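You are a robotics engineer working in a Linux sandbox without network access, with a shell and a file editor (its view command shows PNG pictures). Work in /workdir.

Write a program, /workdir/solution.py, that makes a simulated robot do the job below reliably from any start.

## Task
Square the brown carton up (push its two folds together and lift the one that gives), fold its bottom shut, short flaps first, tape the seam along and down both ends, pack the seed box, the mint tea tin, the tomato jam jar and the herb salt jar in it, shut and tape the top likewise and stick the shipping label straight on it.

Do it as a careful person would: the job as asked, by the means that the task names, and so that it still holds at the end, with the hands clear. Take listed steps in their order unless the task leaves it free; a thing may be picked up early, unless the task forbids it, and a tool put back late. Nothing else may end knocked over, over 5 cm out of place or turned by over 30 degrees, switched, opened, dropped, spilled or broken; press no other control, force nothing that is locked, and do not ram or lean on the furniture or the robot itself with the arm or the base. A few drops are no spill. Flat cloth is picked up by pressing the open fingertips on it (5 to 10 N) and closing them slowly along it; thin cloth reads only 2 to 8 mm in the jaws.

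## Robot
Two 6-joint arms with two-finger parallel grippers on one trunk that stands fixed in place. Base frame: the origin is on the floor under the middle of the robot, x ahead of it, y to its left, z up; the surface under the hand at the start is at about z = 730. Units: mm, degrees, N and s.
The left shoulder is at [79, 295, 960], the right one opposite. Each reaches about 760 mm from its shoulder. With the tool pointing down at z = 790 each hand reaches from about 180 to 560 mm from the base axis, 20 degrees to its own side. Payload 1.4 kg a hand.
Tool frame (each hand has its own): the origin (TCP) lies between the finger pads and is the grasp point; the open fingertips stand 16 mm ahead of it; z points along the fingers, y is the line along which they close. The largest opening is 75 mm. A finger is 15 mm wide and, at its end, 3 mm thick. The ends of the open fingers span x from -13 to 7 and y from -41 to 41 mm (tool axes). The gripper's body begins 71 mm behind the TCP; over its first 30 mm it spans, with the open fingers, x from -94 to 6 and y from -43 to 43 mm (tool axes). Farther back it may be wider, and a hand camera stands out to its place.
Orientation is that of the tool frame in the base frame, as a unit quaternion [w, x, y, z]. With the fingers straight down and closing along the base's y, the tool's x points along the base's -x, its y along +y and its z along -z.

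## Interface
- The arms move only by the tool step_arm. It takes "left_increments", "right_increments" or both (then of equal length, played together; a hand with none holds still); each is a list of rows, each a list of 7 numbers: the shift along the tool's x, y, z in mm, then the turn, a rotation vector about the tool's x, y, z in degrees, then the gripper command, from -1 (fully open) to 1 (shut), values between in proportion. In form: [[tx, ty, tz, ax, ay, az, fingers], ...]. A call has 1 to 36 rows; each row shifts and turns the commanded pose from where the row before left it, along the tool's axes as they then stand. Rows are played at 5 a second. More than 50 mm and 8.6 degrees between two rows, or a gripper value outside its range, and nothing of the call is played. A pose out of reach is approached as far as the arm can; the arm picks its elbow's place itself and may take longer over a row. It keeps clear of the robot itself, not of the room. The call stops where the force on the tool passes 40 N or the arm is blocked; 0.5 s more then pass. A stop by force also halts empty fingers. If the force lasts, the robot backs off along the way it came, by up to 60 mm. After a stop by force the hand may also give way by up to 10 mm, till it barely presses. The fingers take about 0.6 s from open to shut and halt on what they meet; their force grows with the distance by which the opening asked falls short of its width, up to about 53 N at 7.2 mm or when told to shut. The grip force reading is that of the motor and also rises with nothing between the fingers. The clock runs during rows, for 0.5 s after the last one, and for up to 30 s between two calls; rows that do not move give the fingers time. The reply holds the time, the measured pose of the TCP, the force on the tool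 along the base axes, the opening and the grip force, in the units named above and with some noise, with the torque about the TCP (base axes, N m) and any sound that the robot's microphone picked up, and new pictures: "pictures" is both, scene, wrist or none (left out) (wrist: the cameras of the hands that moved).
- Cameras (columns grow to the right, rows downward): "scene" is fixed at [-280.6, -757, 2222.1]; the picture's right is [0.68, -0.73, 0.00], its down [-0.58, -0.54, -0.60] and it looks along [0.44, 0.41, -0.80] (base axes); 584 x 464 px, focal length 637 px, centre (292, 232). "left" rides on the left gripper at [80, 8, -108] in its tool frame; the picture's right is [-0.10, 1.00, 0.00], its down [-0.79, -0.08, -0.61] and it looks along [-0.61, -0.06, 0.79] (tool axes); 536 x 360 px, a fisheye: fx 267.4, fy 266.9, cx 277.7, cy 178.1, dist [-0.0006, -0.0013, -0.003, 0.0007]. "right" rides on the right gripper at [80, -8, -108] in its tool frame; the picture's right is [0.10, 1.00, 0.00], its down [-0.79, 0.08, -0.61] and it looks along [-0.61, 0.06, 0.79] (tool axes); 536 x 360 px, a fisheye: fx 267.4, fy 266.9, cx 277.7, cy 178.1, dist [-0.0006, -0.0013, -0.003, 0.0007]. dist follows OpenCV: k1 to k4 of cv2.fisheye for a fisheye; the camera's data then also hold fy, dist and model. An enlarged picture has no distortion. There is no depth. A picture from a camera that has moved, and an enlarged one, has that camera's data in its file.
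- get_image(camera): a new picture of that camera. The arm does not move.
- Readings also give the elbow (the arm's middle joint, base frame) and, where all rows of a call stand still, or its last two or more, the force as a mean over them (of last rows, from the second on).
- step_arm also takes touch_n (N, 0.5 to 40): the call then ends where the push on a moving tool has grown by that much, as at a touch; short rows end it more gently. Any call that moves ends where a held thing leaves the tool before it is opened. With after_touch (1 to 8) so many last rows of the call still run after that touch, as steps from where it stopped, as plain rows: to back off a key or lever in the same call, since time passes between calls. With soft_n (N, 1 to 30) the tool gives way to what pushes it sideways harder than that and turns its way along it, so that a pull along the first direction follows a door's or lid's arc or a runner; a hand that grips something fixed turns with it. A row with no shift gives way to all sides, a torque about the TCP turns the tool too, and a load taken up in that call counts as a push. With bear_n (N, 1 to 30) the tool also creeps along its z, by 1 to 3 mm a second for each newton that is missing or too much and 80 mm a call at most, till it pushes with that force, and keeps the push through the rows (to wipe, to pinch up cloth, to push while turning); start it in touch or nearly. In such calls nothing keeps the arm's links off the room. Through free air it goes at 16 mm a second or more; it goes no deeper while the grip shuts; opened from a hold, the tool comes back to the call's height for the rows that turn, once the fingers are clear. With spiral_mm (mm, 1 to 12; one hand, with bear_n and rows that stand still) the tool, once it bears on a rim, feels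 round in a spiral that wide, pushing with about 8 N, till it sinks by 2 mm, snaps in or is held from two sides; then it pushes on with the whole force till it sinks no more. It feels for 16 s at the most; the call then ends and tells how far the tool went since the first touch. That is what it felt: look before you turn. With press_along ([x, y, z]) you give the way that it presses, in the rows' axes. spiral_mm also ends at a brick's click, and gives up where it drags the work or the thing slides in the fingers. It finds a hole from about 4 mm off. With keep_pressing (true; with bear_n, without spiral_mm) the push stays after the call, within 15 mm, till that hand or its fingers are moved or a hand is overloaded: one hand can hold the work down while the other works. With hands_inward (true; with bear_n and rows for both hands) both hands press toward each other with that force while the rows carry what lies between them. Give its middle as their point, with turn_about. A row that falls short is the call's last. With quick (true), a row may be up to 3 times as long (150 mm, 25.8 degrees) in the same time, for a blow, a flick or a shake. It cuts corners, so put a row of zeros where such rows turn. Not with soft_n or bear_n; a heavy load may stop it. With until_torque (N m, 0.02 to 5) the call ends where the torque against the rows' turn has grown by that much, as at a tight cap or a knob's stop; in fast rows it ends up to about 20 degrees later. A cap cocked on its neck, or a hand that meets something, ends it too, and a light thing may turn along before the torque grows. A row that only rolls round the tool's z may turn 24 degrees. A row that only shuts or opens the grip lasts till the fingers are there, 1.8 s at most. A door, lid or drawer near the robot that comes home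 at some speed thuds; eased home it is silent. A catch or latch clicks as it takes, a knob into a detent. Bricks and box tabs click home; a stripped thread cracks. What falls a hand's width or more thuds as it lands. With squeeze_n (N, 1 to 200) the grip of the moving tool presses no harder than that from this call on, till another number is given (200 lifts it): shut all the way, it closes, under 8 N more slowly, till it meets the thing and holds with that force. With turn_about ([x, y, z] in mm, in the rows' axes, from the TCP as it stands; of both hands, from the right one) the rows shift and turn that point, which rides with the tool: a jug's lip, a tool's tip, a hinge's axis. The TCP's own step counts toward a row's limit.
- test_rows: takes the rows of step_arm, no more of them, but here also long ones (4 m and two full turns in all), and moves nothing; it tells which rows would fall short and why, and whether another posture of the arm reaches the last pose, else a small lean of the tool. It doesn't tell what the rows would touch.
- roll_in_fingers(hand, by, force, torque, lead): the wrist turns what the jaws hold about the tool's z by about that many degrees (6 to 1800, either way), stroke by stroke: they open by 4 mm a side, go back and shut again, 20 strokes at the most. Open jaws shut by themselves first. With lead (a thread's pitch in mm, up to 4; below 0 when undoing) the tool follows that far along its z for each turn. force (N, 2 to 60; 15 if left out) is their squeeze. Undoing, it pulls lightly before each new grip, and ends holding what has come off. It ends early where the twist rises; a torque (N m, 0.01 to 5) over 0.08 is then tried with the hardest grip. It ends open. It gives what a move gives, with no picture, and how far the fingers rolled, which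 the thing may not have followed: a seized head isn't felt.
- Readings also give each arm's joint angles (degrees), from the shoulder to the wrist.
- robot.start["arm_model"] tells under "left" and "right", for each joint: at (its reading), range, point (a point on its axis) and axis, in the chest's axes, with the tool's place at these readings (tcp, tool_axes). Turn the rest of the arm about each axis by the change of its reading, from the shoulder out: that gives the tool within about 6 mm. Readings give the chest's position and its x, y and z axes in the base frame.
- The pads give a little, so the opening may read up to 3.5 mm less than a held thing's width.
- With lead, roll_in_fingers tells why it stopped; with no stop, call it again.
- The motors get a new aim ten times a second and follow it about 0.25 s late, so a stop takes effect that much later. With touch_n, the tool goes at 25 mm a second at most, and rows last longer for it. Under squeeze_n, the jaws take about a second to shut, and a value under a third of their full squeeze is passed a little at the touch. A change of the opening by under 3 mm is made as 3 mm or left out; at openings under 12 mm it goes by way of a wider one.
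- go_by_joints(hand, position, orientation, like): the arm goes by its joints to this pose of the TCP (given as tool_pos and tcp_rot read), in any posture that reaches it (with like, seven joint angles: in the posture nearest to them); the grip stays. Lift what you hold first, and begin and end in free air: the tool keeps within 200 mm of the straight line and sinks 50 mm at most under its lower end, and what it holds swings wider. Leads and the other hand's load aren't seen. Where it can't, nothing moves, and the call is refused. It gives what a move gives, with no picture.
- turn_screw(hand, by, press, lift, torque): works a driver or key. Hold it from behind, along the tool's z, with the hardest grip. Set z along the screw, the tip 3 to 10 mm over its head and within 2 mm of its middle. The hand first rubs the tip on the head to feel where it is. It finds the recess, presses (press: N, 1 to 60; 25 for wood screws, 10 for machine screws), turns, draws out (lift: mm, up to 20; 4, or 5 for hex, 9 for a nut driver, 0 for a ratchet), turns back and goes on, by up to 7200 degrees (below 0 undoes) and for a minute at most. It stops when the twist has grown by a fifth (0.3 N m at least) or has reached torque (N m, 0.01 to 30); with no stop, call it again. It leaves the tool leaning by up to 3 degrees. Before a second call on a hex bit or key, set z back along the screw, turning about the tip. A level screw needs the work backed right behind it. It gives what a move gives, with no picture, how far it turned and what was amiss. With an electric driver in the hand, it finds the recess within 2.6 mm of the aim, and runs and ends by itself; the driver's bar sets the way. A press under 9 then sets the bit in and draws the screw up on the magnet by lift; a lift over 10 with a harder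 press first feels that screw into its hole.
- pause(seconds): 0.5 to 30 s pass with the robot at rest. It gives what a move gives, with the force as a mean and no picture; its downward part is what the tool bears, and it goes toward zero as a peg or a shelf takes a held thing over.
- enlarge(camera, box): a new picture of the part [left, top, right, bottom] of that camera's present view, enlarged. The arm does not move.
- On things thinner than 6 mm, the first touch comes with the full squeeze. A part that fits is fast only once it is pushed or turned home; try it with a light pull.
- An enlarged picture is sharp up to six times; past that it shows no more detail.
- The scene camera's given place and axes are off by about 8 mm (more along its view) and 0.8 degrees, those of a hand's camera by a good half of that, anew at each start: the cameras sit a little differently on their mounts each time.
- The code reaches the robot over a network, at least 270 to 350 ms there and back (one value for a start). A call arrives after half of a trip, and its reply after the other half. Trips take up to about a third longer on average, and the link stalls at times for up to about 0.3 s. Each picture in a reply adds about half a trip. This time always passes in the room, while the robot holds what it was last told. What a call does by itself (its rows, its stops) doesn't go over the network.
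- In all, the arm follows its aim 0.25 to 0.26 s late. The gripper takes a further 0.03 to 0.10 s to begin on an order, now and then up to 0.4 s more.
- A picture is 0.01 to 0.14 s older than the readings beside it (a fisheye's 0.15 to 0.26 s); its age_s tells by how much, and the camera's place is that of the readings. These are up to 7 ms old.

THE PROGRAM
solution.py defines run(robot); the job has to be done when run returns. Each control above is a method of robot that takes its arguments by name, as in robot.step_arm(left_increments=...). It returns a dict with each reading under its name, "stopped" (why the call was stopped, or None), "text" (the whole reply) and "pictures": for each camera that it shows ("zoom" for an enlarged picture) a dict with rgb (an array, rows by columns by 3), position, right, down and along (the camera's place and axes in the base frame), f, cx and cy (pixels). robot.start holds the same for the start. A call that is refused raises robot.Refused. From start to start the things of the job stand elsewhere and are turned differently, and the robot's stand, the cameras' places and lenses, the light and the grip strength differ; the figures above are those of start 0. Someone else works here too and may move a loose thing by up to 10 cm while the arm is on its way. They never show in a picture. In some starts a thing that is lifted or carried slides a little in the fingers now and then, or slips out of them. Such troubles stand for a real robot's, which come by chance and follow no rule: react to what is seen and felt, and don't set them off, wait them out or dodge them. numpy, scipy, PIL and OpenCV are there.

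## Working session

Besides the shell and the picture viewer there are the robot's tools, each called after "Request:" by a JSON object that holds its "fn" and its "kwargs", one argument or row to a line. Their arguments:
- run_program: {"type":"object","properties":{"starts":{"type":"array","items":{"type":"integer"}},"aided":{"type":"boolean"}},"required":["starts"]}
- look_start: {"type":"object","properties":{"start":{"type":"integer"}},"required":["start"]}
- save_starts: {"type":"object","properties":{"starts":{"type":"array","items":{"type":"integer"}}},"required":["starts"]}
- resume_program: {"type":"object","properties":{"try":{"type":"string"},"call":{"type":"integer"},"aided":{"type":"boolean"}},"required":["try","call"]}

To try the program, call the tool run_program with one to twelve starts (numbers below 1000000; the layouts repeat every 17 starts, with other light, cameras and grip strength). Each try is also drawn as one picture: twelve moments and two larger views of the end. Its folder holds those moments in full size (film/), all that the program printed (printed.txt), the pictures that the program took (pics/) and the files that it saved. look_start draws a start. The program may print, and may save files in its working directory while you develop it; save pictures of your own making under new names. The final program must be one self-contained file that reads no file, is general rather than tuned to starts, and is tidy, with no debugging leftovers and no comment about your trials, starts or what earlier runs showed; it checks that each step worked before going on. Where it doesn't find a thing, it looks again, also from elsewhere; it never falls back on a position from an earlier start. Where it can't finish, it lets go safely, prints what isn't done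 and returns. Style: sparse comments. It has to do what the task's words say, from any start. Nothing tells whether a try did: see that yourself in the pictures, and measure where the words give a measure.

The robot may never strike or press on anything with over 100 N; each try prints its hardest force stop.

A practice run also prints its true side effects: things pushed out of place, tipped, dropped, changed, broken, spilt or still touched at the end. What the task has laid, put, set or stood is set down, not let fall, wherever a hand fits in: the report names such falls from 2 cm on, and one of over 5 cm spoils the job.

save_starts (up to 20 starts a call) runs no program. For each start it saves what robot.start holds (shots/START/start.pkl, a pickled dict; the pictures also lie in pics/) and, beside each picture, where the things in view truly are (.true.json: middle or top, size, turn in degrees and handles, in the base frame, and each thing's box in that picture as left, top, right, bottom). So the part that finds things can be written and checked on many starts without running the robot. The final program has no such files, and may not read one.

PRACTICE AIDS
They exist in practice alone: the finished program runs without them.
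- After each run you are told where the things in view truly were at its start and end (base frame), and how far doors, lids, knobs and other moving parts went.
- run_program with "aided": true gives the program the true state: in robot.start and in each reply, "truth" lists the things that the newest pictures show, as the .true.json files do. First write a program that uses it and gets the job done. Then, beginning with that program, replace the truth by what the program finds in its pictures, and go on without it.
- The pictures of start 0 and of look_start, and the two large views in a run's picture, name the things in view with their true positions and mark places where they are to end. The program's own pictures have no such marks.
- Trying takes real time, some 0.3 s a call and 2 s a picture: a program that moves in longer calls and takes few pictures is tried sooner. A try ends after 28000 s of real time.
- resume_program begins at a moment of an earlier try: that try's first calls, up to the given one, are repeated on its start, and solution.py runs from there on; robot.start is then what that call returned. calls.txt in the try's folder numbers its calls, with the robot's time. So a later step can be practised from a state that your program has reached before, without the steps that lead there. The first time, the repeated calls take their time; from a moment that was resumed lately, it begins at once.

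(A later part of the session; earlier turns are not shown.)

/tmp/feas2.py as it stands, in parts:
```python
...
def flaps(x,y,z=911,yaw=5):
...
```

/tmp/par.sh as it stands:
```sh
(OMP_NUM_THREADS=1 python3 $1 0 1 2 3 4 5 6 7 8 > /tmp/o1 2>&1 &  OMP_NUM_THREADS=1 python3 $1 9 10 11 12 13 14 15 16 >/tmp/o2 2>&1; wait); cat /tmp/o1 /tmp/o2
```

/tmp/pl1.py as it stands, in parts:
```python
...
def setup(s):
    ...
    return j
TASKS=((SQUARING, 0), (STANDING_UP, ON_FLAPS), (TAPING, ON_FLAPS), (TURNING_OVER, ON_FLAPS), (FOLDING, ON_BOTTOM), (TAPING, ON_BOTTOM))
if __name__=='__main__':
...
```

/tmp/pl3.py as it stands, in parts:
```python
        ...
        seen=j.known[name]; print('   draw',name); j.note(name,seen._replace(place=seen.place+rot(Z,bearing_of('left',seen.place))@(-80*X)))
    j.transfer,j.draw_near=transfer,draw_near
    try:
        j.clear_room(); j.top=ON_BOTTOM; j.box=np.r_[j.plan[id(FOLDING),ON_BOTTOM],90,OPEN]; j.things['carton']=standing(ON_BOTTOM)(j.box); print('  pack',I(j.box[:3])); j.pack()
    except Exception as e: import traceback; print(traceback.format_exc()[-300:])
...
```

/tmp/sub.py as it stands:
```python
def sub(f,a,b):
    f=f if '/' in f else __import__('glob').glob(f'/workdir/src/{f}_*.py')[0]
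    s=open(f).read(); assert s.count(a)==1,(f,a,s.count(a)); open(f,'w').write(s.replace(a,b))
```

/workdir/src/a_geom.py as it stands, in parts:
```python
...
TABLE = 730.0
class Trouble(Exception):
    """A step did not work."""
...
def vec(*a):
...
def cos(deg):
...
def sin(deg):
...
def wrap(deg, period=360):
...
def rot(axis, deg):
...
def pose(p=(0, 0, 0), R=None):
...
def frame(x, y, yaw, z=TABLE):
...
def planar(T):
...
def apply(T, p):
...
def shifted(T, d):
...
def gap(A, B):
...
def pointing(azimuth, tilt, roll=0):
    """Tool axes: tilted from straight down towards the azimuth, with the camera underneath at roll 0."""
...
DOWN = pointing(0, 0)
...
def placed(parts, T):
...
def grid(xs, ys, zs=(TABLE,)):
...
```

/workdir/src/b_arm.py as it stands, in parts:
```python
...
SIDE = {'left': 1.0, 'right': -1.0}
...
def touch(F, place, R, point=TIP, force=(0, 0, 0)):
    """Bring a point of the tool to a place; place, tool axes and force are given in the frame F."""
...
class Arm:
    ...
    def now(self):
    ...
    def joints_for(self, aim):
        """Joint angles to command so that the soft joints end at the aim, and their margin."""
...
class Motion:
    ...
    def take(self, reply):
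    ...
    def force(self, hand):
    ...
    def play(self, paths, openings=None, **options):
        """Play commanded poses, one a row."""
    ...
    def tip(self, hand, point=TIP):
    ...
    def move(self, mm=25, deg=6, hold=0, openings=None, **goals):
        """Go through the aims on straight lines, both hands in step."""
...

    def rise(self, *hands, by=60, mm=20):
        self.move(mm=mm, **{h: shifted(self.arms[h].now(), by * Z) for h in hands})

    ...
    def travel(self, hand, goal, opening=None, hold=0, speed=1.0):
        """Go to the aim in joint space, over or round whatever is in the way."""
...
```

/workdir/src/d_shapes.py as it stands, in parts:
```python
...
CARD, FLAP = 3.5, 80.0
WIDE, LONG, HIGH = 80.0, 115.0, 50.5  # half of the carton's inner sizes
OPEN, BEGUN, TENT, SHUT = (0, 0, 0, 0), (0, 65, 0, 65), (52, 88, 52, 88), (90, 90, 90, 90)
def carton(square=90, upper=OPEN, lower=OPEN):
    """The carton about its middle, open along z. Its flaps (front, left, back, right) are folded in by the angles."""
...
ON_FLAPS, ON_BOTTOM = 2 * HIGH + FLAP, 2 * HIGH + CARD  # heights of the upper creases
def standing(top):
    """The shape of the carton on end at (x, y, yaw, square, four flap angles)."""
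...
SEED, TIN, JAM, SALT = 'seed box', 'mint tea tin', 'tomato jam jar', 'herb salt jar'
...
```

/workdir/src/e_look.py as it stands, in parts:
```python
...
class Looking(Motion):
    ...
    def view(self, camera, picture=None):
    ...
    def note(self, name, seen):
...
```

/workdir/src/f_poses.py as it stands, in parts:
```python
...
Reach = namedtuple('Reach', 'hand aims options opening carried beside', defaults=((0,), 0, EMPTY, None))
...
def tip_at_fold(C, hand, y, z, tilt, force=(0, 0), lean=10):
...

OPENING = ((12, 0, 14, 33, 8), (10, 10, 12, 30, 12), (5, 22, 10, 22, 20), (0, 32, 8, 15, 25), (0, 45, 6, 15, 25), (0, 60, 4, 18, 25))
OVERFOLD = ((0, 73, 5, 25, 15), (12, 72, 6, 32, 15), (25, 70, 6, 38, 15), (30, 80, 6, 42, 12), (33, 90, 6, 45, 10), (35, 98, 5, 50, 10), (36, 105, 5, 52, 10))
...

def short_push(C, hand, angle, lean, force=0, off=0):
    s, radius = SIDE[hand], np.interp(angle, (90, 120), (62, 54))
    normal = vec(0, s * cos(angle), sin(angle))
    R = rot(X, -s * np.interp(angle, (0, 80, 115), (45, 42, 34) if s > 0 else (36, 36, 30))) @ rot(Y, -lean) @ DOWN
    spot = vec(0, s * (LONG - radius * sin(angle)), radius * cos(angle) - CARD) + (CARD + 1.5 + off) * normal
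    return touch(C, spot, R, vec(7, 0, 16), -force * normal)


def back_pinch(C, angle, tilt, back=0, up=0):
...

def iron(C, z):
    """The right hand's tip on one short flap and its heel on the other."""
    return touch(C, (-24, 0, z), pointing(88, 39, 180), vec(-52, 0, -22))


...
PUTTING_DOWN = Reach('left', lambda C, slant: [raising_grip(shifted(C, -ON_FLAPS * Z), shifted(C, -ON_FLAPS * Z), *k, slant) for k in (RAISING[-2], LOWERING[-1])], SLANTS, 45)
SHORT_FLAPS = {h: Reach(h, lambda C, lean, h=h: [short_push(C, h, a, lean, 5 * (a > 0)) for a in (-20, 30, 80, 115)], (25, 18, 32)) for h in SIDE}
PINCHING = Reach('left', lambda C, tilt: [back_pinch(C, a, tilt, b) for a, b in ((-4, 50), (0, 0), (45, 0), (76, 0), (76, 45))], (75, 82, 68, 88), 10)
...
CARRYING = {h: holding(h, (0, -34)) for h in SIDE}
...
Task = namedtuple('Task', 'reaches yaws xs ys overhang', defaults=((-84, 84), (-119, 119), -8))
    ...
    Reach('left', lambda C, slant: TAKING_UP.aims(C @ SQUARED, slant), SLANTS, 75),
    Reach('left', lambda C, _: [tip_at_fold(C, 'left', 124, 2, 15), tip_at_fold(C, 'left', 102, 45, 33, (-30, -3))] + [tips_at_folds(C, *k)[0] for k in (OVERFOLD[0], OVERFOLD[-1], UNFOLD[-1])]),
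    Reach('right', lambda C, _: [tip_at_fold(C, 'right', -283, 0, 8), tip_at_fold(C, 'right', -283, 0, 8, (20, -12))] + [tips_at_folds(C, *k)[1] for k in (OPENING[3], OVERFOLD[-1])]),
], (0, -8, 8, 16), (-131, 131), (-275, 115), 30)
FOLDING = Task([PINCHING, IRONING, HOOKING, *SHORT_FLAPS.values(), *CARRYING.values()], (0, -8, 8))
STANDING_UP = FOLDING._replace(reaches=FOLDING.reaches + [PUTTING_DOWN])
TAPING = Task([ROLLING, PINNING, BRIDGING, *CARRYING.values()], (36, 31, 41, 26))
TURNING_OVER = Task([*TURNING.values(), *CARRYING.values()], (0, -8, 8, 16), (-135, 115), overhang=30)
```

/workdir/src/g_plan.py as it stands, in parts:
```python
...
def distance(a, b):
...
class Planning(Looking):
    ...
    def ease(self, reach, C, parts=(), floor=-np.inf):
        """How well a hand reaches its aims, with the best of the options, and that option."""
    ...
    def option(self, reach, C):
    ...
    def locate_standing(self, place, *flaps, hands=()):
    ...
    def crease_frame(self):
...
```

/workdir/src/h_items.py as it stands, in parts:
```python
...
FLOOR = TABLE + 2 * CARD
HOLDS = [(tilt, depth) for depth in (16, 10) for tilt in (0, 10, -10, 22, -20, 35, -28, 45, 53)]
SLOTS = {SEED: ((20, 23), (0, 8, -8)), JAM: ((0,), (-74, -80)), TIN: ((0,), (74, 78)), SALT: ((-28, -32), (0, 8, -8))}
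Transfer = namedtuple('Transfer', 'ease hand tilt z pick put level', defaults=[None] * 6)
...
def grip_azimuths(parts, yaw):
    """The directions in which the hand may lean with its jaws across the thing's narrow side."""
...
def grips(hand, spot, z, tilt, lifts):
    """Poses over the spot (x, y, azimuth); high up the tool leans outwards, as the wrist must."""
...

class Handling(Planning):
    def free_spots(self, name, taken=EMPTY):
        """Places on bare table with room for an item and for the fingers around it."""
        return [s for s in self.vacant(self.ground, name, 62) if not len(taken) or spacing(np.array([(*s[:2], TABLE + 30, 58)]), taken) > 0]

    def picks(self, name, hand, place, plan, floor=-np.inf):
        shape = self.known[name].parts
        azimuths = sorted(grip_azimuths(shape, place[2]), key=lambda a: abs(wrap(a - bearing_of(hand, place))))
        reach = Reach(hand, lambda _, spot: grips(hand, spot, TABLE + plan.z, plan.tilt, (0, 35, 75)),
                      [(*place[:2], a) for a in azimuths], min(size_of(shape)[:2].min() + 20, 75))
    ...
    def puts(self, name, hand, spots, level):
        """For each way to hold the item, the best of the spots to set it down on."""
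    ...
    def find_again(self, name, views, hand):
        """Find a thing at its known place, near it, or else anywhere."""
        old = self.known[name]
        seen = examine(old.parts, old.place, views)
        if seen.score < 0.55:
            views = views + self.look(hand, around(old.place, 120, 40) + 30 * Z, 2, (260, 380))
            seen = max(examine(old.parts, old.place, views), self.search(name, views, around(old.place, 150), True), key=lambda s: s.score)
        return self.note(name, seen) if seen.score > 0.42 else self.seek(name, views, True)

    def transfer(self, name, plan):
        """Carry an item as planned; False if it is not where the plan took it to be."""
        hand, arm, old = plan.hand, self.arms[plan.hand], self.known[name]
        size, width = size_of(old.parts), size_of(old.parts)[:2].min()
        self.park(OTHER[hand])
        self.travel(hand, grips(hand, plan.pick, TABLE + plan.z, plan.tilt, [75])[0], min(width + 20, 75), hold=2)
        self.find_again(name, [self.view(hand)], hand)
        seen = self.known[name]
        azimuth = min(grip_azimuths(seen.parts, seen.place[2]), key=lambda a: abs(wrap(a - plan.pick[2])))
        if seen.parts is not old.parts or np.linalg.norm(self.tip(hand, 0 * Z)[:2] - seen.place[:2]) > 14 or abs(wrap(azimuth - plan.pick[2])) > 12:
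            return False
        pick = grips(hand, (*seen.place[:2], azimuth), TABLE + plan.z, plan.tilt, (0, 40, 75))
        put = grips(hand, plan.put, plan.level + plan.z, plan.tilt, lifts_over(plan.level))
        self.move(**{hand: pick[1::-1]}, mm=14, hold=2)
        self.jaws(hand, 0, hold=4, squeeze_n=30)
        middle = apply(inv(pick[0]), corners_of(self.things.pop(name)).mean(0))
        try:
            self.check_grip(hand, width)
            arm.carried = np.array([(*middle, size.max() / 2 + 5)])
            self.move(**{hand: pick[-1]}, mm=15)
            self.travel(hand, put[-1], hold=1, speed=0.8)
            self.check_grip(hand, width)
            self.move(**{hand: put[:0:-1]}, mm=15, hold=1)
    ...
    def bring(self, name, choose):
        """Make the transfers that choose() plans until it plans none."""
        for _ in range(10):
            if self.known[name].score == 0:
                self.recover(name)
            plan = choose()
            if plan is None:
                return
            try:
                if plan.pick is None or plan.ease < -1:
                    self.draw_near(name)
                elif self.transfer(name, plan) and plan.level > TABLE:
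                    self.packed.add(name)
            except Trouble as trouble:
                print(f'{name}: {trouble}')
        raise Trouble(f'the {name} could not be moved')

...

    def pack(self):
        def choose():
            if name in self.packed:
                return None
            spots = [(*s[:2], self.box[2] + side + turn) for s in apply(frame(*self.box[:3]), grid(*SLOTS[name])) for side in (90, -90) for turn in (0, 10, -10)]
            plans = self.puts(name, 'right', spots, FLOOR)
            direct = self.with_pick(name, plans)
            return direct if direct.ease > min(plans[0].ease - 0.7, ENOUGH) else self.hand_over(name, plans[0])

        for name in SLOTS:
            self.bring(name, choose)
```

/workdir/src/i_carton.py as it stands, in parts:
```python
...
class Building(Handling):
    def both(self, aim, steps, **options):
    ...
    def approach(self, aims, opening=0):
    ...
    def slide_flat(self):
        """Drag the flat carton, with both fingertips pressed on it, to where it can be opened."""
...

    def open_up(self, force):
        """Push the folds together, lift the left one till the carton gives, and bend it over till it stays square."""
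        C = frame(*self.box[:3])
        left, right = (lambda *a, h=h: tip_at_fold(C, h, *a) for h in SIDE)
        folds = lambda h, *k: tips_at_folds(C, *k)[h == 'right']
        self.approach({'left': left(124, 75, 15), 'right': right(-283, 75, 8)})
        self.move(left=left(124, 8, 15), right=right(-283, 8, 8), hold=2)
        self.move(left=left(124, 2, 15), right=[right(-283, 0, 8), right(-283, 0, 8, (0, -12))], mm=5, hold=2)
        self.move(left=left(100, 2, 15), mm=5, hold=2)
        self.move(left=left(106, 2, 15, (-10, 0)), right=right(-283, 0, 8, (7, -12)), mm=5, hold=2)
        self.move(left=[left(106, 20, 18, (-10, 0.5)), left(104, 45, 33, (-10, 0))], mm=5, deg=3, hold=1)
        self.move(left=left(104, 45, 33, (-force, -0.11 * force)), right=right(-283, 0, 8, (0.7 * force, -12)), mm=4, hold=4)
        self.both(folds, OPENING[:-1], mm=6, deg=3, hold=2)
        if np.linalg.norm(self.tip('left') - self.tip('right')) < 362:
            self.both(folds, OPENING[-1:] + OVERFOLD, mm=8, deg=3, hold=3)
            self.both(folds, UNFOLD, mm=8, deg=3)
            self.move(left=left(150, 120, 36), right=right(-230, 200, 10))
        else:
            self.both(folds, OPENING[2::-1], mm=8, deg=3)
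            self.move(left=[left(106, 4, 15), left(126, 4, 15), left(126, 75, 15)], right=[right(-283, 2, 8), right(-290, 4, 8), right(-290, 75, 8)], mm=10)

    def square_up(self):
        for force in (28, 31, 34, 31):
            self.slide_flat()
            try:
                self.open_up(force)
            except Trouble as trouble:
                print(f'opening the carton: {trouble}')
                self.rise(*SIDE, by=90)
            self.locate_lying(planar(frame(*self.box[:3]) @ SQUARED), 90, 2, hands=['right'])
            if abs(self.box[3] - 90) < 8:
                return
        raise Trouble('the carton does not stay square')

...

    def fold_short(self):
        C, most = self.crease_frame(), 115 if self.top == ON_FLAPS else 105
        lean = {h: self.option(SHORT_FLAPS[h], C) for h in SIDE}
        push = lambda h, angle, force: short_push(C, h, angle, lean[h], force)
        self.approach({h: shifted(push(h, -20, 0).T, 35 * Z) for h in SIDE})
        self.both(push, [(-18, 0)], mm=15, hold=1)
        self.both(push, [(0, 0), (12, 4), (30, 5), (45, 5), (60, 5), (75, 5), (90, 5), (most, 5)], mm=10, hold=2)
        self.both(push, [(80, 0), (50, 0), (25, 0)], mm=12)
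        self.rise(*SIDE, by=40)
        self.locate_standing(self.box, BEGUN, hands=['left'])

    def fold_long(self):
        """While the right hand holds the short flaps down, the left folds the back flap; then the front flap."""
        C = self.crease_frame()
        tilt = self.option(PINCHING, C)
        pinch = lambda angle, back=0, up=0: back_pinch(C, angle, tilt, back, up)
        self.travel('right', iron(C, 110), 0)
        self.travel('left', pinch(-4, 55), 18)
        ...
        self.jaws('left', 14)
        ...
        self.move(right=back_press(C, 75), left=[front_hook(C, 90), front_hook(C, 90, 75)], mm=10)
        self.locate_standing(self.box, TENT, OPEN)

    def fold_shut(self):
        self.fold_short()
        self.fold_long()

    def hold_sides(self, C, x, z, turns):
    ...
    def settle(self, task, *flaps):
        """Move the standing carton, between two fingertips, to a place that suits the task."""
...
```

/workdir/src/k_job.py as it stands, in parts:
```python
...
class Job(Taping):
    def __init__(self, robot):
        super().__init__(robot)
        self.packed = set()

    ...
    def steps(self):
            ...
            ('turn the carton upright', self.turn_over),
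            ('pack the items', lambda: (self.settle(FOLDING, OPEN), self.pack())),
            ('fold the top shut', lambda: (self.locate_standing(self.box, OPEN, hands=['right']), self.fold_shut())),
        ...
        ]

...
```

```bash
cd /workdir; grep -v "travel:" runs/061_start7/dbg.txt | cut -c1-170 | head -24;  echo; grep -v "travel:" runs/061_start15/dbg.txt | cut -c1-150 | head -52; cat /tmp/pl3.out | cut -c1-90 | grep -v "right e[3-8]" | head -70
```

```text
===== 0 find the things and make room call 0
CAL (array([ 392.5, -207.8,   12.5]), np.float64(0.9877216916780355), np.int64(1448)) [ -1.2   1.7  -8.7  -0.9  -0.2  -0.1   1.2   0.4   0.1   1.    1.1   2.8 -10.2  -3.8
NOTE carton (393,-208,12) 1.00 true (407,-204,732) 13
NOTE gun (473,-631,-12) 0.57 true (489,-630,759) 77
NOTE label (581,46,8) 0.85 true (596,52,805) 8
NOTE seed box (434,37,146) 0.76 true (447,42,745) 147
NOTE herb salt jar (345,131,-64) 0.63 true (357,138,759) 56
NOTE tomato jam jar (309,14,16) 0.67 true (321,18,761) 220
NOTE mint tea tin (436,161,46) 0.77 true (447,166,762) -48
STOCK edge 218 Fit(values=array([ 14.9, -11.5,   7.1,  -1.1,  -0.8,   0.6]), quality=np.float64(0.91015625), points=np.int64(466), doubt=array([1. , 1.3, 2.8, 0.4, 0.5, 0
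NOTE tomato jam jar (310,14,-25) 0.51 true (321,18,761) 220
TRANSFER False tomato jam jar left ease8.0 0 (309,14,315) (314,44,-45)
NOTE tomato jam jar (310,14,-101) 0.56 true (321,18,761) 220
TRANSFER False tomato jam jar left ease8.0 0 (310,14,315) (314,44,-45)
NOTE tomato jam jar (310,14,-65) 0.43 true (321,18,761) 220
TRANSFER False tomato jam jar left ease8.0 0 (310,14,315) (314,44,-45)
NOTE tomato jam jar (311,15,-129) 0.49 true (321,18,761) 220
TRANSFER False tomato jam jar left ease8.0 0 (310,14,315) (314,44,-45)
NOTE tomato jam jar (310,14,-150) 0.64 true (321,18,761) 220
TRANSFER False tomato jam jar left ease8.0 0 (311,15,315) (314,44,-45)
NOTE tomato jam jar (310,15,-22) 0.47 true (321,18,761) 220
TRANSFER False tomato jam jar left ease8.0 0 (310,14,315) (314,44,-45)
NOTE tomato jam jar (310,12,20) 0.46 true (321,18,761) 220
TRANSFER False tomato jam jar left ease8.0 0 (310,15,315) (314,44,-45)

===== 0 find the things and make room call 0
CAL (array([ 395.9, -138.3,   33.6]), np.float64(0.9060014461315979), np.int64(1253)) [ 0.9 -0.1 -5.3 -1.6 -1.   0.  -0.3  1.8 -0.   1.5  0.6  0.2 -7.
NOTE carton (396,-138,34) 1.00 true (397,-143,732) 33
NOTE gun (510,-460,-3) 0.56 true (505,-469,759) 86
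NOTE label (572,168,-3) 0.80 true (582,162,805) -5
NOTE seed box (387,80,-7) 0.80 true (391,76,745) 172
NOTE herb salt jar (365,349,-18) 0.63 true (379,349,759) 129
NOTE tomato jam jar (307,127,-21) 0.49 true (311,126,761) 69
NOTE mint tea tin (390,260,38) 0.86 true (397,258,762) 127
STOCK edge 233 Fit(values=array([  1.7, -30.3,   8.8,  -0.7,  -0.8,  -1.6]), quality=np.float64(0.7712305025996534), points=np.int64(445), doubt=array
NOTE seed box (385,80,-7) 0.61 true (391,76,745) 172
  50 t166 transfer:1345<bring:1410<clear_room:1432<get_ready:1804 L(392,80,737) f(-0,0,1) w68 
  51 t169 transfer:1346<bring:1410<clear_room:1432<get_ready:1804 L(392,79,735) f(-1,1,2) w46 
  52 t171 transfer:1351<bring:1410<clear_room:1432<get_ready:1804 L(391,79,806) f(-0,0,-2) w46 
  54 t176 transfer:1354<bring:1410<clear_room:1432<get_ready:1804 L(429,174,758) f(-0,0,1) w46 
  55 t178 transfer:1355<bring:1410<clear_room:1432<get_ready:1804 L(431,172,737) f(-0,0,1) w46 
  56 t179 transfer:1362<bring:1410<clear_room:1432<get_ready:1804 L(430,173,736) f(-1,1,1) w54 
  57 t181 transfer:1366<bring:1410<clear_room:1432<get_ready:1804 L(433,172,808) f(0,1,-1) w54 
TRANSFER True seed box left ease6.4 0 (387,80,263) (425,172,-69)
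===== 1 square the carton up call 57
place_for (380,-120,8)
option left 20
option right 20
  60 t189 slide_flat:1481<square_up:1510 L(376,-93,758) f(0,0,1) w0 R(516,-318,759) f(0,1,1) w0 
  61 t192 slide_flat:1482<square_up:1510 L(376,-92,739) f(-0,-0,5) w0 R(517,-317,741) f(-2,-0,6) w0 
  62 t197 slide_flat:1483<square_up:1510 L(392,-64,737) f(1,-3,4) w0 R(418,-331,741) f(4,1,7) w0 
  63 t200 slide_flat:1484<square_up:1510 L(387,-70,799) f(1,-0,-1) w0 R(420,-333,801) f(1,-0,-2) w0 
BOX (387,-117,8,2) true (399,-202,736) front(389,-123,732) yaw7 sq2 (0,0,0,0,0,0,-0,-0)
place_for (387,-117,8)
  69 t220 open_up:1493<square_up:1512 L(381,13,740) f(-1,1,1) w0 R(433,-399,740) f(-0,0,1) w0 
  70 t222 open_up:1494<square_up:1512 L(381,13,734) f(-0,-0,1) w0 R(430,-399,728) f(0,-0,10) w0 
  71 t224 open_up:1495<square_up:1512 L(384,-11,733) f(-2,3,1) w0 
  72 t226 open_up:1496<square_up:1512 L(384,-13,734) f(0,6,-1) w0 R(430,-395,729) f(-1,-5,11) w0 
  73 t229 open_up:1497<square_up:1512 L(383,-14,776) f(3,4,-1) w0 
  74 t233 open_up:1498<square_up:1512 L(384,-18,780) f(-1,21,-0) w0 R(429,-391,728) f(-1,-17,14) w0 
  75 t240 open_up:1499<square_up:1512 L(378,-0,732) f(-3,10,1) w0 R(437,-365,826) f(2,-10,1) w0 
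  76 t244 open_up:1505<square_up:1512 L(380,-7,767) f(2,9,-2) w0 R(430,-384,729) f(1,-13,10) w0 
  77 t248 open_up:1506<square_up:1512 L(379,11,804) f(-0,-0,-2) w0 R(434,-405,800) f(1,1,-3) w0 
BOX (391,-125,9,1) true (404,-208,736) front(393,-129,732) yaw7 sq2 (0,0,0,0,0,0,0,-0)
place_for (391,-125,9)
  86 t275 open_up:1493<square_up:1512 L(383,3,741) f(0,-0,1) w0 R(439,-404,740) f(-0,-0,1) w0 
  87 t277 open_up:1494<square_up:1512 L(383,4,735) f(0,-0,1) w0 R(436,-405,728) f(-1,0,11) w0 
  88 t279 open_up:1495<square_up:1512 L(389,-21,736) f(-2,3,2) w0 
  89 t282 open_up:1496<square_up:1512 L(394,-44,743) f(2,-1,-1) w0 R(436,-401,729) f(1,-6,14) w0 
  90 t285 open_up:1497<square_up:1512 L(390,-38,790) f(2,-3,-1) w0 
  91 t289 open_up:1498<square_up:1512 L(396,-77,826) f(-1,0,-1) w0 R(416,-344,734) f(0,-2,2) w0 
  92 t296 open_up:1499<square_up:1512 L(394,-37,745) f(-0,0,1) w0 R(428,-347,835) f(3,-2,-1) w0 
  94 t306 open_up:1501<square_up:1512 L(391,-63,860) f(1,-1,-1) w0 R(403,-194,876) f(3,-0,0) w0 
  95 t313 open_up:1502<square_up:1512 L(388,-18,737) f(-1,2,5) w0 R(423,-313,866) f(-3,0,-1) w0 
  96 t315 open_up:1503<square_up:1512 L(378,27,849) f(0,0,-2) w0 R(432,-353,929) f(-2,1,-0) w0 
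BOX (386,-70,5,2) true (394,-155,736) front(389,-75,732) yaw4 sq2 (0,0,0,0,0,0,0,-0)
place_for (386,-70,5)
== 0 {'seed': '(288,249)', 'herb': '(366,252)', 'toma': '(469,135)', 'mint': '(390,373)'}
   toma left e8.0 0 (469,135,345) (284,140,-36) False
  pack (485,-120,0)
   seed left e4.9 -20 (288,249,104) (268,-52,-104) False
   mint left e8.0 0 (390,373,50) (268,-100,-63) False
   herb left e8.0 0 (366,252,345) (268,-100,-63) False
   herb right e0.6 0 (268,-100,45) (457,-128,80) True
  ready (434,-413,5) (429,-432,40) t19
== 1 {'seed': '(426,6)', 'herb': '(394,164)', 'toma': '(303,24)', 'mint': '(296,235)'}
   toma left e8.0 0 (303,24,315) (278,44,-50) False
   seed left e6.9 45 (426,6,311) (470,204,-63) False
  pack (425,-195,-8)
   seed left e6.0 53 (470,204,-63) (390,60,-36) False
   mint left e8.0 0 (296,235,1) (278,-100,-106) False
   herb left e8.0 0 (394,164,345) (278,-100,-106) False
   herb right e0.6 0 (278,-100,90) (396,-199,72) True
  ready (444,-544,5) (412,-538,24) t17
== 2 {'seed': '(716,-10)', 'herb': '(521,170)', 'toma': '(510,41)', 'mint': '(402,155)'}
   toma left e7.9 -10 (510,41,75) (490,252,44) False
  pack (500,-120,0)
   draw seed box
   draw seed box
   draw seed box
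   draw seed box
   draw seed box
   draw seed box
   draw seed box
   draw seed box
   draw seed box
   draw seed box
ck()
                                                                                          
  File "<string>", line 1453, in pack
  File "<string>", line 1414, in bring
x.Trouble: the seed box could not be moved

  ready (596,-534,-11) (532,-517,40) t27
== 3 {'seed': '(362,190)', 'herb': '(380,317)', 'toma': '(217,124)', 'mint': '(224,257)'}
  pack (485,-135,0)
   seed left e6.9 45 (362,190,409) (228,-52,-109) False
   mint left e8.0 0 (224,257,-50) (228,-100,-67) False
   herb left e8.0 0 (380,317,30) (228,-100,-67) False
   herb right e0.6 0 (228,-100,45) (457,-143,80) True
  ready (394,-450,5) (391,-471,32) t24
== 4 {'seed': '(415,60)', 'herb': '(371,170)', 'toma': '(281,71)', 'mint': '(280,249)'}
   seed left e6.5 0 (415,60,278) (390,268,-6) False
  pack (425,-195,-8)
   seed left e6.5 0 (390,268,-6) (374,76,-36) False
   mint left e8.0 0 (280,249,314) (278,-100,-106) False
   herb left e8.0 0 (371,170,330) (278,-100,-106) False
   herb right e0.6 0 (278,-100,90) (396,-199,72) True
  ready (444,-550,5) (412,-544,24) t21
== 5 {'seed': '(560,273)', 'herb': '(670,65)', 'toma': '(416,142)', 'mint': '(405,245)'}
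  pack (500,-120,0)
   draw seed box
   draw seed box
   draw seed box
   draw seed box
   draw seed box
   draw seed box
   draw seed box
   draw seed box
   draw seed box
   draw seed box
ck()
                                                                                          
  File "<string>", line 1453, in pack
  File "<string>", line 1414, in bring
x.Trouble: the seed box could not be moved
```

```bash
cd /workdir; grep -c . /tmp/pl3.out; awk '/^==/{s=$2} /could not/{print s,$0}' /tmp/pl3.out; grep "right" /tmp/pl3.out | awk '{print $1,$3,$4}' | sort | uniq -c | sort -k2 | awk '{printf "%s:%s%s/%s ",$1,$2,$3,$4}'; grep -n -A8 "def short_pose" dev/exp.py; grep -n "short_pose" runs/045_start4/solution.py | cut -c1-220 | tail -8; ls runs/061_start7/pics | sed -n 20,30p
```

```text
209
2 x.Trouble: the seed box could not be moved
5 x.Trouble: the seed box could not be moved
6 x.Trouble: the seed box could not be moved
11 x.Trouble: the seed box could not be moved
1:herbe0.5/0 12:herbe0.6/0 1:minte3.9/-10 12:minte5.6/-28 6:seede3.4/-10 3:seede3.5/0 4:seede3.7/0 1:tomae3.4/-28 1:tomae4.2/-28 2:tomae5.5/-28 7:tomae6.0/-28 1:tomae7.1/53 1:tomae7.7/53 81:def short_pose(C,h,a,r=62,up=0):
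82-    s=SIDE[h]; A=np.radians(a); t=np.interp(a,[0,60,90,135,160],[44,44,42,36,30]); r=np.interp(a,[90,135],[r,r-12])
83-    n=vec(0,s*np.cos(A),np.sin(A))
84-    R=rot(n,4 if s>0 else np.interp(a,[0,60],[12,4]))@rot(X,-s*t)@aim(-Z,s*Y)
85-    tip=min((vec(-8,0,16),vec(7,0,16)),key=lambda v:(R@v)@n)
86-    p=vec(0,s*115,up-3.5)+r*vec(0,-s*np.sin(A),np.cos(A))+3.5*n
87-    return want(h,tipat(apply(C,p),C[:3,:3]@R,tip))
88-ROL=vec(141.5,-49,0); GR=pose((-48,-17,-2),rot(Z,180)@DOWN); RG=np.array([[0,0,-1.],[0,-1,0],[-1,0,0]]).T
89-def gun_at(C,y,z,phi,x=0): return C@pose((x,y,z),rot(X,phi-90)@RG)@pose(-ROL)
315:def short_pose(C,h,a,r=62,up=0):
326:    def go(*A,hold=2,**k): b.move(mm=12,deg=5,hold=hold,**{h:[short_pose(C,h,a,**k) for a in A] for h in SIDE})
019_right.png
024_left.json
024_left.png
026_left.json
026_left.png
029_left.json
029_left.png
031_left.json
031_left.png
034_left.json
034_left.png
```

```bash
cd /workdir; sed -n 326,340p runs/045_start4/solution.py | cut -c1-200; cat > /tmp/v.py <<'E'
exec(open('/workdir/dev/off.py').read())
import cv2,glob
f=sorted(glob.glob('/workdir/runs/061_start7/pics/*_left.png'))
ims=[cv2.imread(x) for x in (f[9],f[12])]
cv2.imwrite('/tmp/v.png',np.hstack(ims)); print(f[9],f[12])
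E
python3 /tmp/v.py
```

```text
    def go(*A,hold=2,**k): b.move(mm=12,deg=5,hold=hold,**{h:[short_pose(C,h,a,**k) for a in A] for h in SIDE})
    def s(tag): sh(b,tag,left=tip,right=tip);box(b,zoom=[150,60,420,330])
    go(30,60,90,115,hold=0);go(80,50,hold=0)
    C=C7
    b.grip['left']=-0.6; b.grip['right']=1
    def K(a,back=0,F=None,r=47):
        R=C[:3,:3]@rot(Y,-a)@tool(-90,75)
        p=apply(C,vec(80,80,0)+rot(Y,-a)@vec(1.75,0,r))
        return want('left',shifted(tipat(p,R,vec(7,0,16)),-R[:,2]*back),F)
    def Q(a,r=58,up=0,F=None,y=48):
        p=vec(-80,y,up)+rot(Y,a)@vec(-3.5,0,r); c=vec(7,-22,16)
        return want('left',tipat(apply(C,p),C[:3,:3]@tool(-90,58),c),F,c)
    def I(z,t=39,F=None):
        return want('right',tipat(apply(C,(-24,0,z)),C[:3,:3]@tool(88,t,180),vec(-52,0,-22)),F,vec(-52,0,-22))
    def J(z,F=None): return want('right',tipat(apply(C,(28,-15,z)),C[:3,:3]@tool(88,29,180),vec(-8,0,16)),F,vec(-8,0,16))
/workdir/runs/061_start7/pics/049_left.png /workdir/runs/061_start7/pics/057_left.png
```

View /tmp/v.png

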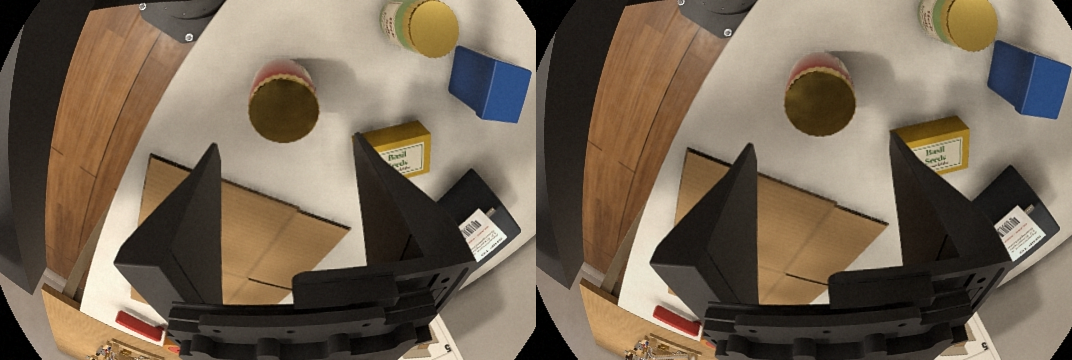

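```bash
cd /workdir; cat > /tmp/e.py <<'E'
exec(open('/tmp/sub.py').read())
sub('b','''    def rise(self''','''    def rest(self, seconds):
        self.take(self.robot.pause(seconds=seconds))

    def rise(self''')
sub('h','if seen.score < 0.55:','if seen.score < 0.42:')
sub('h','''        return self.note(name, seen) if seen.score > 0.42 else''','''        return self.note(name, seen) if seen.score > 0.4 else''')
sub('h','''        self.travel(hand, grips(hand, plan.pick, TABLE + plan.z, plan.tilt, [75])[0], min(width + 20, 75), hold=2)
        self.find_again(name, [self.view(hand)], hand)
        seen = self.known[name]
        azimuth = min(grip_azimuths(seen.parts, seen.place[2]), key=lambda a: abs(wrap(a - plan.pick[2])))
        if seen.parts is not old.parts or np.linalg.norm(self.tip(hand, 0 * Z)[:2] - seen.place[:2]) > 14 or abs(wrap(azimuth - plan.pick[2])) > 12:
            return False
        pick = grips(hand, (*seen.place[:2], azimuth), TABLE + plan.z, plan.tilt, (0, 40, 75))
''','''        self.travel(hand, grips(hand, plan.pick, TABLE + plan.z, plan.tilt, [75])[0], min(width + 20, 75), hold=2)
        self.find_again(name, [self.view(hand)], hand)
        seen = self.known[name]
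        azimuth = min(grip_azimuths(seen.parts, seen.place[2]), key=lambda a: abs(wrap(a - plan.pick[2])))
        if seen.parts is not old.parts or distance((*seen.place[:2], wrap(azimuth - plan.pick[2])), (*plan.pick[:2], 0)) > 20:
            return False
        pick = grips(hand, (*seen.place[:2], azimuth), TABLE + plan.z, plan.tilt, (0, 40, 75))
        if gap(arm.now(), pick[-1])[0] > 30:
            self.travel(hand, pick[-1])
''')
# opening
sub('f','OPENING = ((12, 0, 14, 33, 8), (10, 10, 12, 30, 12), (5, 22, 10, 22, 20), (0, 32, 8, 15, 25), (0, 45, 6, 15, 25), (0, 60, 4, 18, 25))',
 'OPENING = ((12, 0, 22, 33, 8), (10, 10, 20, 30, 12), (5, 22, 17, 22, 20), (0, 32, 14, 15, 25), (0, 45, 10, 15, 25), (0, 60, 6, 18, 25))')
sub('f',"[tip_at_fold(C, 'left', 124, 2, 15), tip_at_fold(C, 'left', 102, 45, 33, (-30, -3))]","[tip_at_fold(C, 'left', 100, 0, 8, (0, -5)), tip_at_fold(C, 'left', 104, 45, 33, (-40, -4))]")
sub('f',"8, (20, -12))]","8, (28, -12))]")
sub('i','''    def open_up(self, force):''','''    def open_up(self, push):''')
sub('i','''        self.approach({'left': left(124, 75, 15), 'right': right(-283, 75, 8)})
        self.move(left=left(124, 8, 15), right=right(-283, 8, 8), hold=2)
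        self.move(left=left(124, 2, 15), right=[right(-283, 0, 8), right(-283, 0, 8, (0, -12))], mm=5, hold=2)
        self.move(left=left(100, 2, 15), mm=5, hold=2)
        self.move(left=left(106, 2, 15, (-10, 0)), right=right(-283, 0, 8, (7, -12)), mm=5, hold=2)
''','''        self.approach({'left': left(124, 75, 8), 'right': right(-283, 75, 8)})
        self.move(left=left(124, 8, 8), right=right(-283, 8, 8), hold=2)
        self.move(left=[left(124, 0, 8), left(124, 0, 8, (0, -6))], right=[right(-283, 0, 8), right(-283, 0, 8, (0, -12))], mm=5, hold=2)
        self.move(left=left(104, 0, 8, (-4, -4)), mm=5, hold=2)
        self.move(left=left(106, 0, 12, (-12, 0)), right=right(-283, 0, 8, (7, -12)), mm=5, hold=2)
''')
sub('i','''        self.move(left=left(104, 45, 33, (-force, -0.11 * force)), right=right(-283, 0, 8, (0.7 * force, -12)), mm=4, hold=4)
''','''        for force in range(28, 50, 4):
            self.move(left=left(104, 45, 33, (-force, -0.11 * force)), right=right(-283, 0, 8, (0.7 * force, -12)), mm=5, hold=3)
            if self.force('left') @ C[:3, 1] > push:
                break
''')
sub('i','''< 362:
            self.both(folds, OPENING[-1:] + OVERFOLD, mm=8, deg=3, hold=3)
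''','''< 368:
            self.both(folds, OPENING[-1:] + OVERFOLD, mm=8, deg=3)
            self.rest(12)
''')
sub('i','''        for force in (28, 31, 34, 31):
            self.slide_flat()
            try:
                self.open_up(force)''','''        for push in (26, 29, 29, 31):
            self.slide_flat()
            try:
                self.open_up(push)''')
sub('i',"if abs(self.box[3] - 90) < 8:","if self.box[3] > 70:")
# truing and the V pose
sub('f','''def short_push(C, hand, angle, lean, force=0, off=0):
    s, radius = SIDE[hand], np.interp(angle, (90, 120), (62, 54))
    normal = vec(0, s * cos(angle), sin(angle))
    R = rot(X, -s * np.interp(angle, (0, 80, 115), (45, 42, 34) if s > 0 else (36, 36, 30))) @ rot(Y, -lean) @ DOWN
    spot = vec(0, s * (LONG - radius * sin(angle)), radius * cos(angle) - CARD) + (CARD + 1.5 + off) * normal
    return touch(C, spot, R, vec(7, 0, 16), -force * normal)
''','''def short_push(C, hand, angle, turn, force=0):
    """Both open fingertips on a short flap."""
    s, radius = SIDE[hand], np.interp(angle, (90, 120), (62, 54))
    normal = vec(0, s * cos(angle), sin(angle))
    R = rot(normal, turn) @ pointing(-90 * s, np.interp(angle, (60, 90, 120), (44, 42, 38)))
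    spot = vec(0, s * (LONG - radius * sin(angle)), radius * cos(angle) - CARD) + CARD * normal
    return touch(C, spot, R, min((vec(-8, 0, 16), vec(7, 0, 16)), key=lambda edge: R @ edge @ normal), -force * normal)
''')
sub('f','''def iron(C, z):''','''def truing_pinch(C, hand, square, tilt, back=0):
    """The left hand on the back flap or the right hand on the front flap of the skewed carton."""
    F = C @ pose(SIDE[hand] * WIDE * vec(sin(square) - 1, -cos(square), 0))
    if hand == 'left':
        return back_pinch(F, 0, tilt, back)
    R = pointing(90, tilt)
    return touch(F, vec(-WIDE - CARD / 2, -65, 47) - back * R[:, 2], R)


def iron(C, z):''')
sub('f',"SHORT_FLAPS = {h: Reach(h, lambda C, lean, h=h: [short_push(C, h, a, lean, 5 * (a > 0)) for a in (-20, 30, 80, 115)], (25, 18, 32)) for h in SIDE}",
"""TRUING = {h: Reach(h, lambda C, tilt, h=h: [truing_pinch(C, h, a, tilt, b) for a, b in ((78, 55), (78, 0), (108, 0), (108, 55))], tilts, 30)
          for h, tilts in (('left', (75, 82, 68, 60)), ('right', (20, 0, 35, -15)))}
SHORT_FLAPS = {h: Reach(h, lambda C, turn, h=h: [short_push(C, h, a, turn, 3 * (a > 0)) for a in (-18, 30, 80, 115)], (0, 8, -8, 16, -16, 24), 40) for h in SIDE}""")
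sub('f',"FOLDING.reaches + [PUTTING_DOWN])","FOLDING.reaches + [PUTTING_DOWN, *TRUING.values()])")
sub('i','''    def fold_short(self):
        C, most = self.crease_frame(), 115 if self.top == ON_FLAPS else 105
        lean = {h: self.option(SHORT_FLAPS[h], C) for h in SIDE}
        push = lambda h, angle, force: short_push(C, h, angle, lean[h], force)
        self.approach({h: shifted(push(h, -20, 0).T, 35 * Z) for h in SIDE})
        self.both(push, [(-18, 0)], mm=15, hold=1)
        self.both(push, [(0, 0), (12, 4), (30, 5), (45, 5), (60, 5), (75, 5), (90, 5), (most, 5)], mm=10, hold=2)
        self.both(push, [(80, 0), (50, 0), (25, 0)], mm=12)
        self.rise(*SIDE, by=40)
        self.locate_standing(self.box, BEGUN, hands=['left'])
''','''    def true_up(self):
        """Pull the standing tube square by its long flaps."""
        for beyond_square in (14, 22, 32):
            if abs(self.box[3] - 90) < 3:
                return
            C, square = self.crease_frame(), self.box[3]
            tilt = {h: self.option(TRUING[h], C) for h in SIDE}
            pinch = lambda h, angle, back: truing_pinch(C, h, angle, tilt[h], back)
            most = 90 + beyond_square if square < 90 else 88
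            self.approach({h: pinch(h, square, 55) for h in SIDE}, 30)
            self.both(pinch, [(square, 0)], mm=15, hold=1)
            self.play({h: [arm.cmd] * 5 for h, arm in self.arms.items()}, {h: (15, 0) for h in SIDE})
            self.both(pinch, [(a, 0) for a in np.linspace(square, most, 4)], mm=5, hold=10)
            self.both(pinch, [(92, 0)], mm=5, hold=1)
            self.play({h: [arm.cmd] * 3 for h, arm in self.arms.items()}, {h: [30] for h in SIDE})
            self.both(pinch, [(92, 55)], mm=15)
            self.locate_standing(self.box, OPEN, hands=['right'])

    def fold_short(self):
        C, most = self.crease_frame(), 115 if self.top == ON_FLAPS else 105
        turn = {h: self.option(SHORT_FLAPS[h], C) for h in SIDE}
        push = lambda h, angle, force: short_push(C, h, angle, turn[h], force)
        self.approach({h: shifted(push(h, -20, 0).T, 35 * Z) for h in SIDE}, 40)
        self.both(push, [(-18, 0)], mm=15, hold=1)
        self.both(push, [(0, 0), (15, 2), (30, 3), (45, 3), (60, 3), (75, 3), (90, 3), (most, 3)], mm=10, hold=2)
        self.both(push, [(80, 0), (50, 0), (25, 0)], mm=12)
        self.rise(*SIDE, by=40)
        self.locate_standing(self.box, BEGUN, OPEN, hands=['left'])
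''')
sub('i','''        self.fold_short()
        self.fold_long()
''','''        for _ in range(5):
            if min(self.box[4], self.box[6]) > 35:
                return
            if self.top == ON_FLAPS and max(self.box[4:]) < 20:
                self.true_up()
            self.settle(FOLDING, self.box[4:])
            if min(self.box[5], self.box[7]) < 45:
                self.fold_short()
            else:
                self.fold_long()
        raise Trouble('the flaps do not stay folded')
''')
sub('i',"self.locate_standing(self.box, TENT, OPEN)","self.locate_standing(self.box, TENT, BEGUN)")
E
python3 /tmp/e.py; cat > /tmp/pl4.py <<'E'
__name__='x'
exec(open('/tmp/pl1.py').read())
for s in (2,5):
    j=setup(s); j.top=ON_BOTTOM; j.box=np.r_[500,-120,0,90,OPEN]; j.things['carton']=standing(ON_BOTTOM)(j.box); name=SEED
    spots = [(*s[:2], j.box[2] + side + turn) for s in apply(frame(*j.box[:3]), grid(*SLOTS[name])) for side in (90, -90) for turn in (0, 10, -10)]
    plans=j.puts(name,'right',spots,FLOOR); print([(round(p.ease,1),p.tilt) for p in plans]); F=j.free_spots(name); print(len(F),sorted(F, key=lambda s: np.hypot(s[0] - 60, s[1] + 300))[:3])
E
python3 /tmp/pl4.py;  sh /tmp/par.sh /tmp/pl1.py
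```

```text
[(np.float64(3.6), 0), (np.float64(3.3), 0), (np.float64(2.9), -10), (np.float64(2.6), -10)]
79 [array([ 650., -100.,  730.]), array([650., -84., 730.]), array([650., -68., 730.])]
[(np.float64(3.6), 0), (np.float64(3.3), 0), (np.float64(2.9), -10), (np.float64(2.6), -10)]
70 [array([474.,  76., 730.]), array([490.,  76., 730.]), array([490.,  92., 730.])]
0 e 220 455,-15,8:8 440,-45,8:5 440,-75,41:8 440,-75,16:8 485,-120,0:8 470,-120,36:8 | way: ['toma'] t24
1 e 230 410,-150,16:8 425,-180,-8:4 425,-180,31:8 425,-180,16:8 425,-195,-8:8 380,-180,26:8 | way: ['seed', 'toma'] t22
2 e 330 485,-135,0:8 470,-105,0:4 500,-105,41:8 500,-105,16:8 500,-120,0:8 500,-105,41:8 | way: ['toma'] t14
3 e 180 360,-37,0:4 410,-120,0:5 410,-120,36:8 410,-120,16:8 485,-135,0:8 425,-135,31:8 | way: [] t27
4 e 230 410,-137,0:8 410,-180,-8:4 380,-195,26:8 380,-195,16:8 425,-195,-8:8 380,-180,26:8 | way: ['seed'] t21
5 e 330 510,-87,0:8 470,-105,0:4 500,-105,41:8 500,-105,16:8 500,-120,0:8 500,-105,41:8 | way: [] t11
6 e 330 470,-75,8:8 470,-105,0:4 500,-105,41:8 500,-105,16:8 500,-120,0:8 500,-105,41:8 | way: ['toma'] t8
7 e 230 410,-165,8:8 425,-180,-8:4 425,-180,31:8 425,-180,16:8 425,-195,-8:8 380,-180,26:8 | way: [] t15
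8 e 275 460,-137,0:8 425,-180,-8:4 440,-195,31:8 440,-195,16:8 440,-195,-8:8 440,-165,31:8 | way: ['toma'] t12
9 e 280 453,-174,2:8 425,-180,-8:4 440,-195,31:8 440,-195,16:8 440,-195,-8:8 440,-165,31:8 | way: [] t18
10 e 180 360,-237,0:8 410,-180,-8:4 380,-195,26:8 380,-195,16:8 395,-210,-8:5 380,-180,26:8 | way: ['seed', 'toma'] t35
11 e 330 510,-87,0:8 470,-105,0:4 500,-105,41:8 500,-105,16:8 500,-120,0:8 500,-105,41:8 | way: [] t12
12 e 280 460,-37,0:8 440,-45,8:5 440,-75,41:8 440,-75,16:8 485,-135,0:8 470,-135,36:8 | way: ['mint'] t19
13 e 130 335,-120,16:5 410,-120,0:5 395,-120,36:8 395,-120,16:8 425,-210,-8:7 380,-180,26:8 | way: ['mint'] t24
14 e 230 350,-210,0:8 410,-180,-8:4 380,-195,26:8 380,-195,16:8 425,-195,-8:8 380,-180,26:8 | way: ['seed'] t18
15 e 240 395,-105,16:8 410,-120,0:5 410,-120,36:8 410,-120,16:8 485,-150,0:8 470,-135,36:8 | way: ['seed'] t24
16 e 180 335,-155,-10:7 395,-180,-8:4 380,-195,26:8 380,-195,16:8 425,-195,-8:8 380,-180,26:8 | way: ['seed'] t20
```

```bash
cd /workdir; cat > /tmp/e.py <<'E'
exec(open('/tmp/sub.py').read())
sub('h',"SLOTS = {SEED: ((20, 23), (0, 8, -8)), JAM: ((0,), (-74, -80)), TIN: ((0,), (74, 78)), SALT: ((-28, -32), (0, 8, -8))}",
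 "SLOTS = {SEED: ((8,), (0, 8, -8)), JAM: ((0,), (-74, -80)), TIN: ((0,), (74, 78)), SALT: ((-16,), (0, 8, -8))}")
sub('h','''class Handling(Planning):
''','''def reaching(hand, C, x, y, azimuth, z, tilt, lifts):
    return grips(hand, planar(C @ frame(x, y, azimuth)), z, tilt, lifts)


PACKING = Task([
    Reach('right', lambda C, _: [T for k in ((76, -90, FLOOR + 48, -28), (-76, 90, FLOOR + 48, -28), (0, 90, FLOOR + 20, 0)) for T in reaching('right', C, 0, *k, (0, 75, 190))], (0,), 60),
    *(Reach(h, lambda C, azimuth, h=h: reaching(h, C, -20, 195, azimuth, TABLE + 45, 0, (0, 75)), (0, 45, -45), 75) for h in SIDE), *CARRYING.values(),
], (0, -8, 8), ys=(-119, 255))


class Handling(Planning):
''')
sub('g',"(FOLDING, ON_BOTTOM), (TAPING","(PACKING, ON_BOTTOM), (FOLDING, ON_BOTTOM), (TAPING")
sub('h',"self.packed.add(name)","self.packed[name] = plan")
sub('k',"self.packed = set()","self.packed = {}")
sub('k',"self.settle(FOLDING, OPEN), self.pack()","self.settle(PACKING, OPEN), self.pack()")
sub('h','''    def pack(self):''','''    def shove(self, name):
        """Push the packed item against the back wall with the shut fingers."""
        plan, across = self.packed[name], self.crease_frame()[:3, 0]
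        down = lambda x, *lifts: [shifted(T, x * across) for T in grips('right', plan.put, FLOOR + 26, plan.tilt, lifts)]
        self.move(right=down(-36, 150, 110, 75, 40), openings={'right': [0]})
        self.move(right=down(-36, 0), mm=12, hold=1)
        self.move(right=down(17, 0), mm=8, hold=2)
        self.move(right=down(-8, 0, 75, 110, 150, 190))
        self.things[name] = placed(self.things[name], pose(44 * across))

    def pack(self):''')
sub('h','''        for name in SLOTS:
            self.bring(name, choose)
''','''        for name in SLOTS:
            self.bring(name, choose)
            if name == SEED:
                self.shove(name)
''')
sub('/tmp/pl1.py',"(TURNING_OVER, ON_FLAPS), ","(TURNING_OVER, ON_FLAPS), (PACKING, ON_BOTTOM), ")
sub('/tmp/pl3.py',"id(FOLDING)","id(PACKING)")
sub('/tmp/pl3.py',"j.transfer,j.draw_near=transfer,draw_near","j.transfer,j.draw_near=transfer,draw_near; j.move=lambda **k:0")
E
python3 /tmp/e.py; cat > /tmp/pl4.py <<'E'
__name__='x'
exec(open('/tmp/pl1.py').read())
j=setup(4)
for p in ((410,-165,0),(470,-120,0),(380,-195,0)):
  for top,T in ((ON_FLAPS,STANDING_UP),(ON_BOTTOM,FOLDING)):
    C=frame(*p,TABLE+top); print(p,[(round(float(e)),o) for e,o in (j.ease(r,C,[]) for r in T.reaches)])
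C=frame(410,-165,0,TABLE+ON_FLAPS)
for r in (*SHORT_FLAPS.values(),*TRUING.values()):
    o=j.ease(r,C,[])[1]
    for a in r.aims(C,o): q,m=j.arms[r.hand].joints_for(a); print(r.hand,q,round(m))
E
python3 /tmp/pl4.py
```

```text
(410, -165, 0) [(8, 75), (8, 0), (8, 0), (8, 0), (7, 8), (8, 0), (8, -8), (8, 60), (8, 75), (2, 20)]
(410, -165, 0) [(-3, 68), (8, 0), (8, 0), (8, 0), (7, 8), (8, 0), (8, -8)]
(470, -120, 0) [(8, 75), (8, 0), (8, 0), (8, 0), (8, 8), (8, 0), (8, -8), (8, 68), (8, 75), (3, 35)]
(470, -120, 0) [(5, 82), (8, 0), (8, 0), (8, 0), (8, 0), (8, 0), (8, -8)]
(380, -195, 0) [(8, 75), (8, 0), (8, 0), (8, 0), (-2, 8), (8, 0), (8, -8), (8, 60), (8, 75), (1, 0)]
(380, -195, 0) [(-4, 68), (8, 0), (8, 0), (8, 0), (-1, -8), (8, 0), (8, -8)]
left [ 32.7  24.9  81.7  45.4  53.4 -48. ] 43
left [ 38.3  31.1  73.4  43.6  55.3 -42.2] 36
left [ 42.6  39.   67.7  41.6  59.6 -38.3] 30
left [ 42.8  41.2  70.1  41.1  62.9 -39.7] 32
right [ -17.4   17.7   90.7   78.9   45.5 -110.8] 7
right [  -8.6   17.7   91.1   77.4   44.8 -107.9] 10
right [  -0.8   22.3   91.6   73.2   48.  -101.8] 15
right [ -0.3  26.9  91.7  70.9  53.1 -99.5] 17
left [ 23.2  33.3  86.7   3.1  26.8 -30.4] 25
left [ 28.9  39.   82.   -3.2  31.7 -24.3] 30
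left [ 24.7  34.8  88.1  -1.3  28.  -28.7] 26
left [ 18.5  30.4  90.    8.9  23.  -37.1] 21
right [  9.7   0.9  92.9  83.1  69.9 -79.7] 5
right [ 13.5   0.4 105.1  69.9  70.1 -75.7] 18
right [  5.    0.3 105.3  73.   69.7 -84.7] 15
right [  1.1   1.4  92.4  86.3  69.7 -88.8] 2
```

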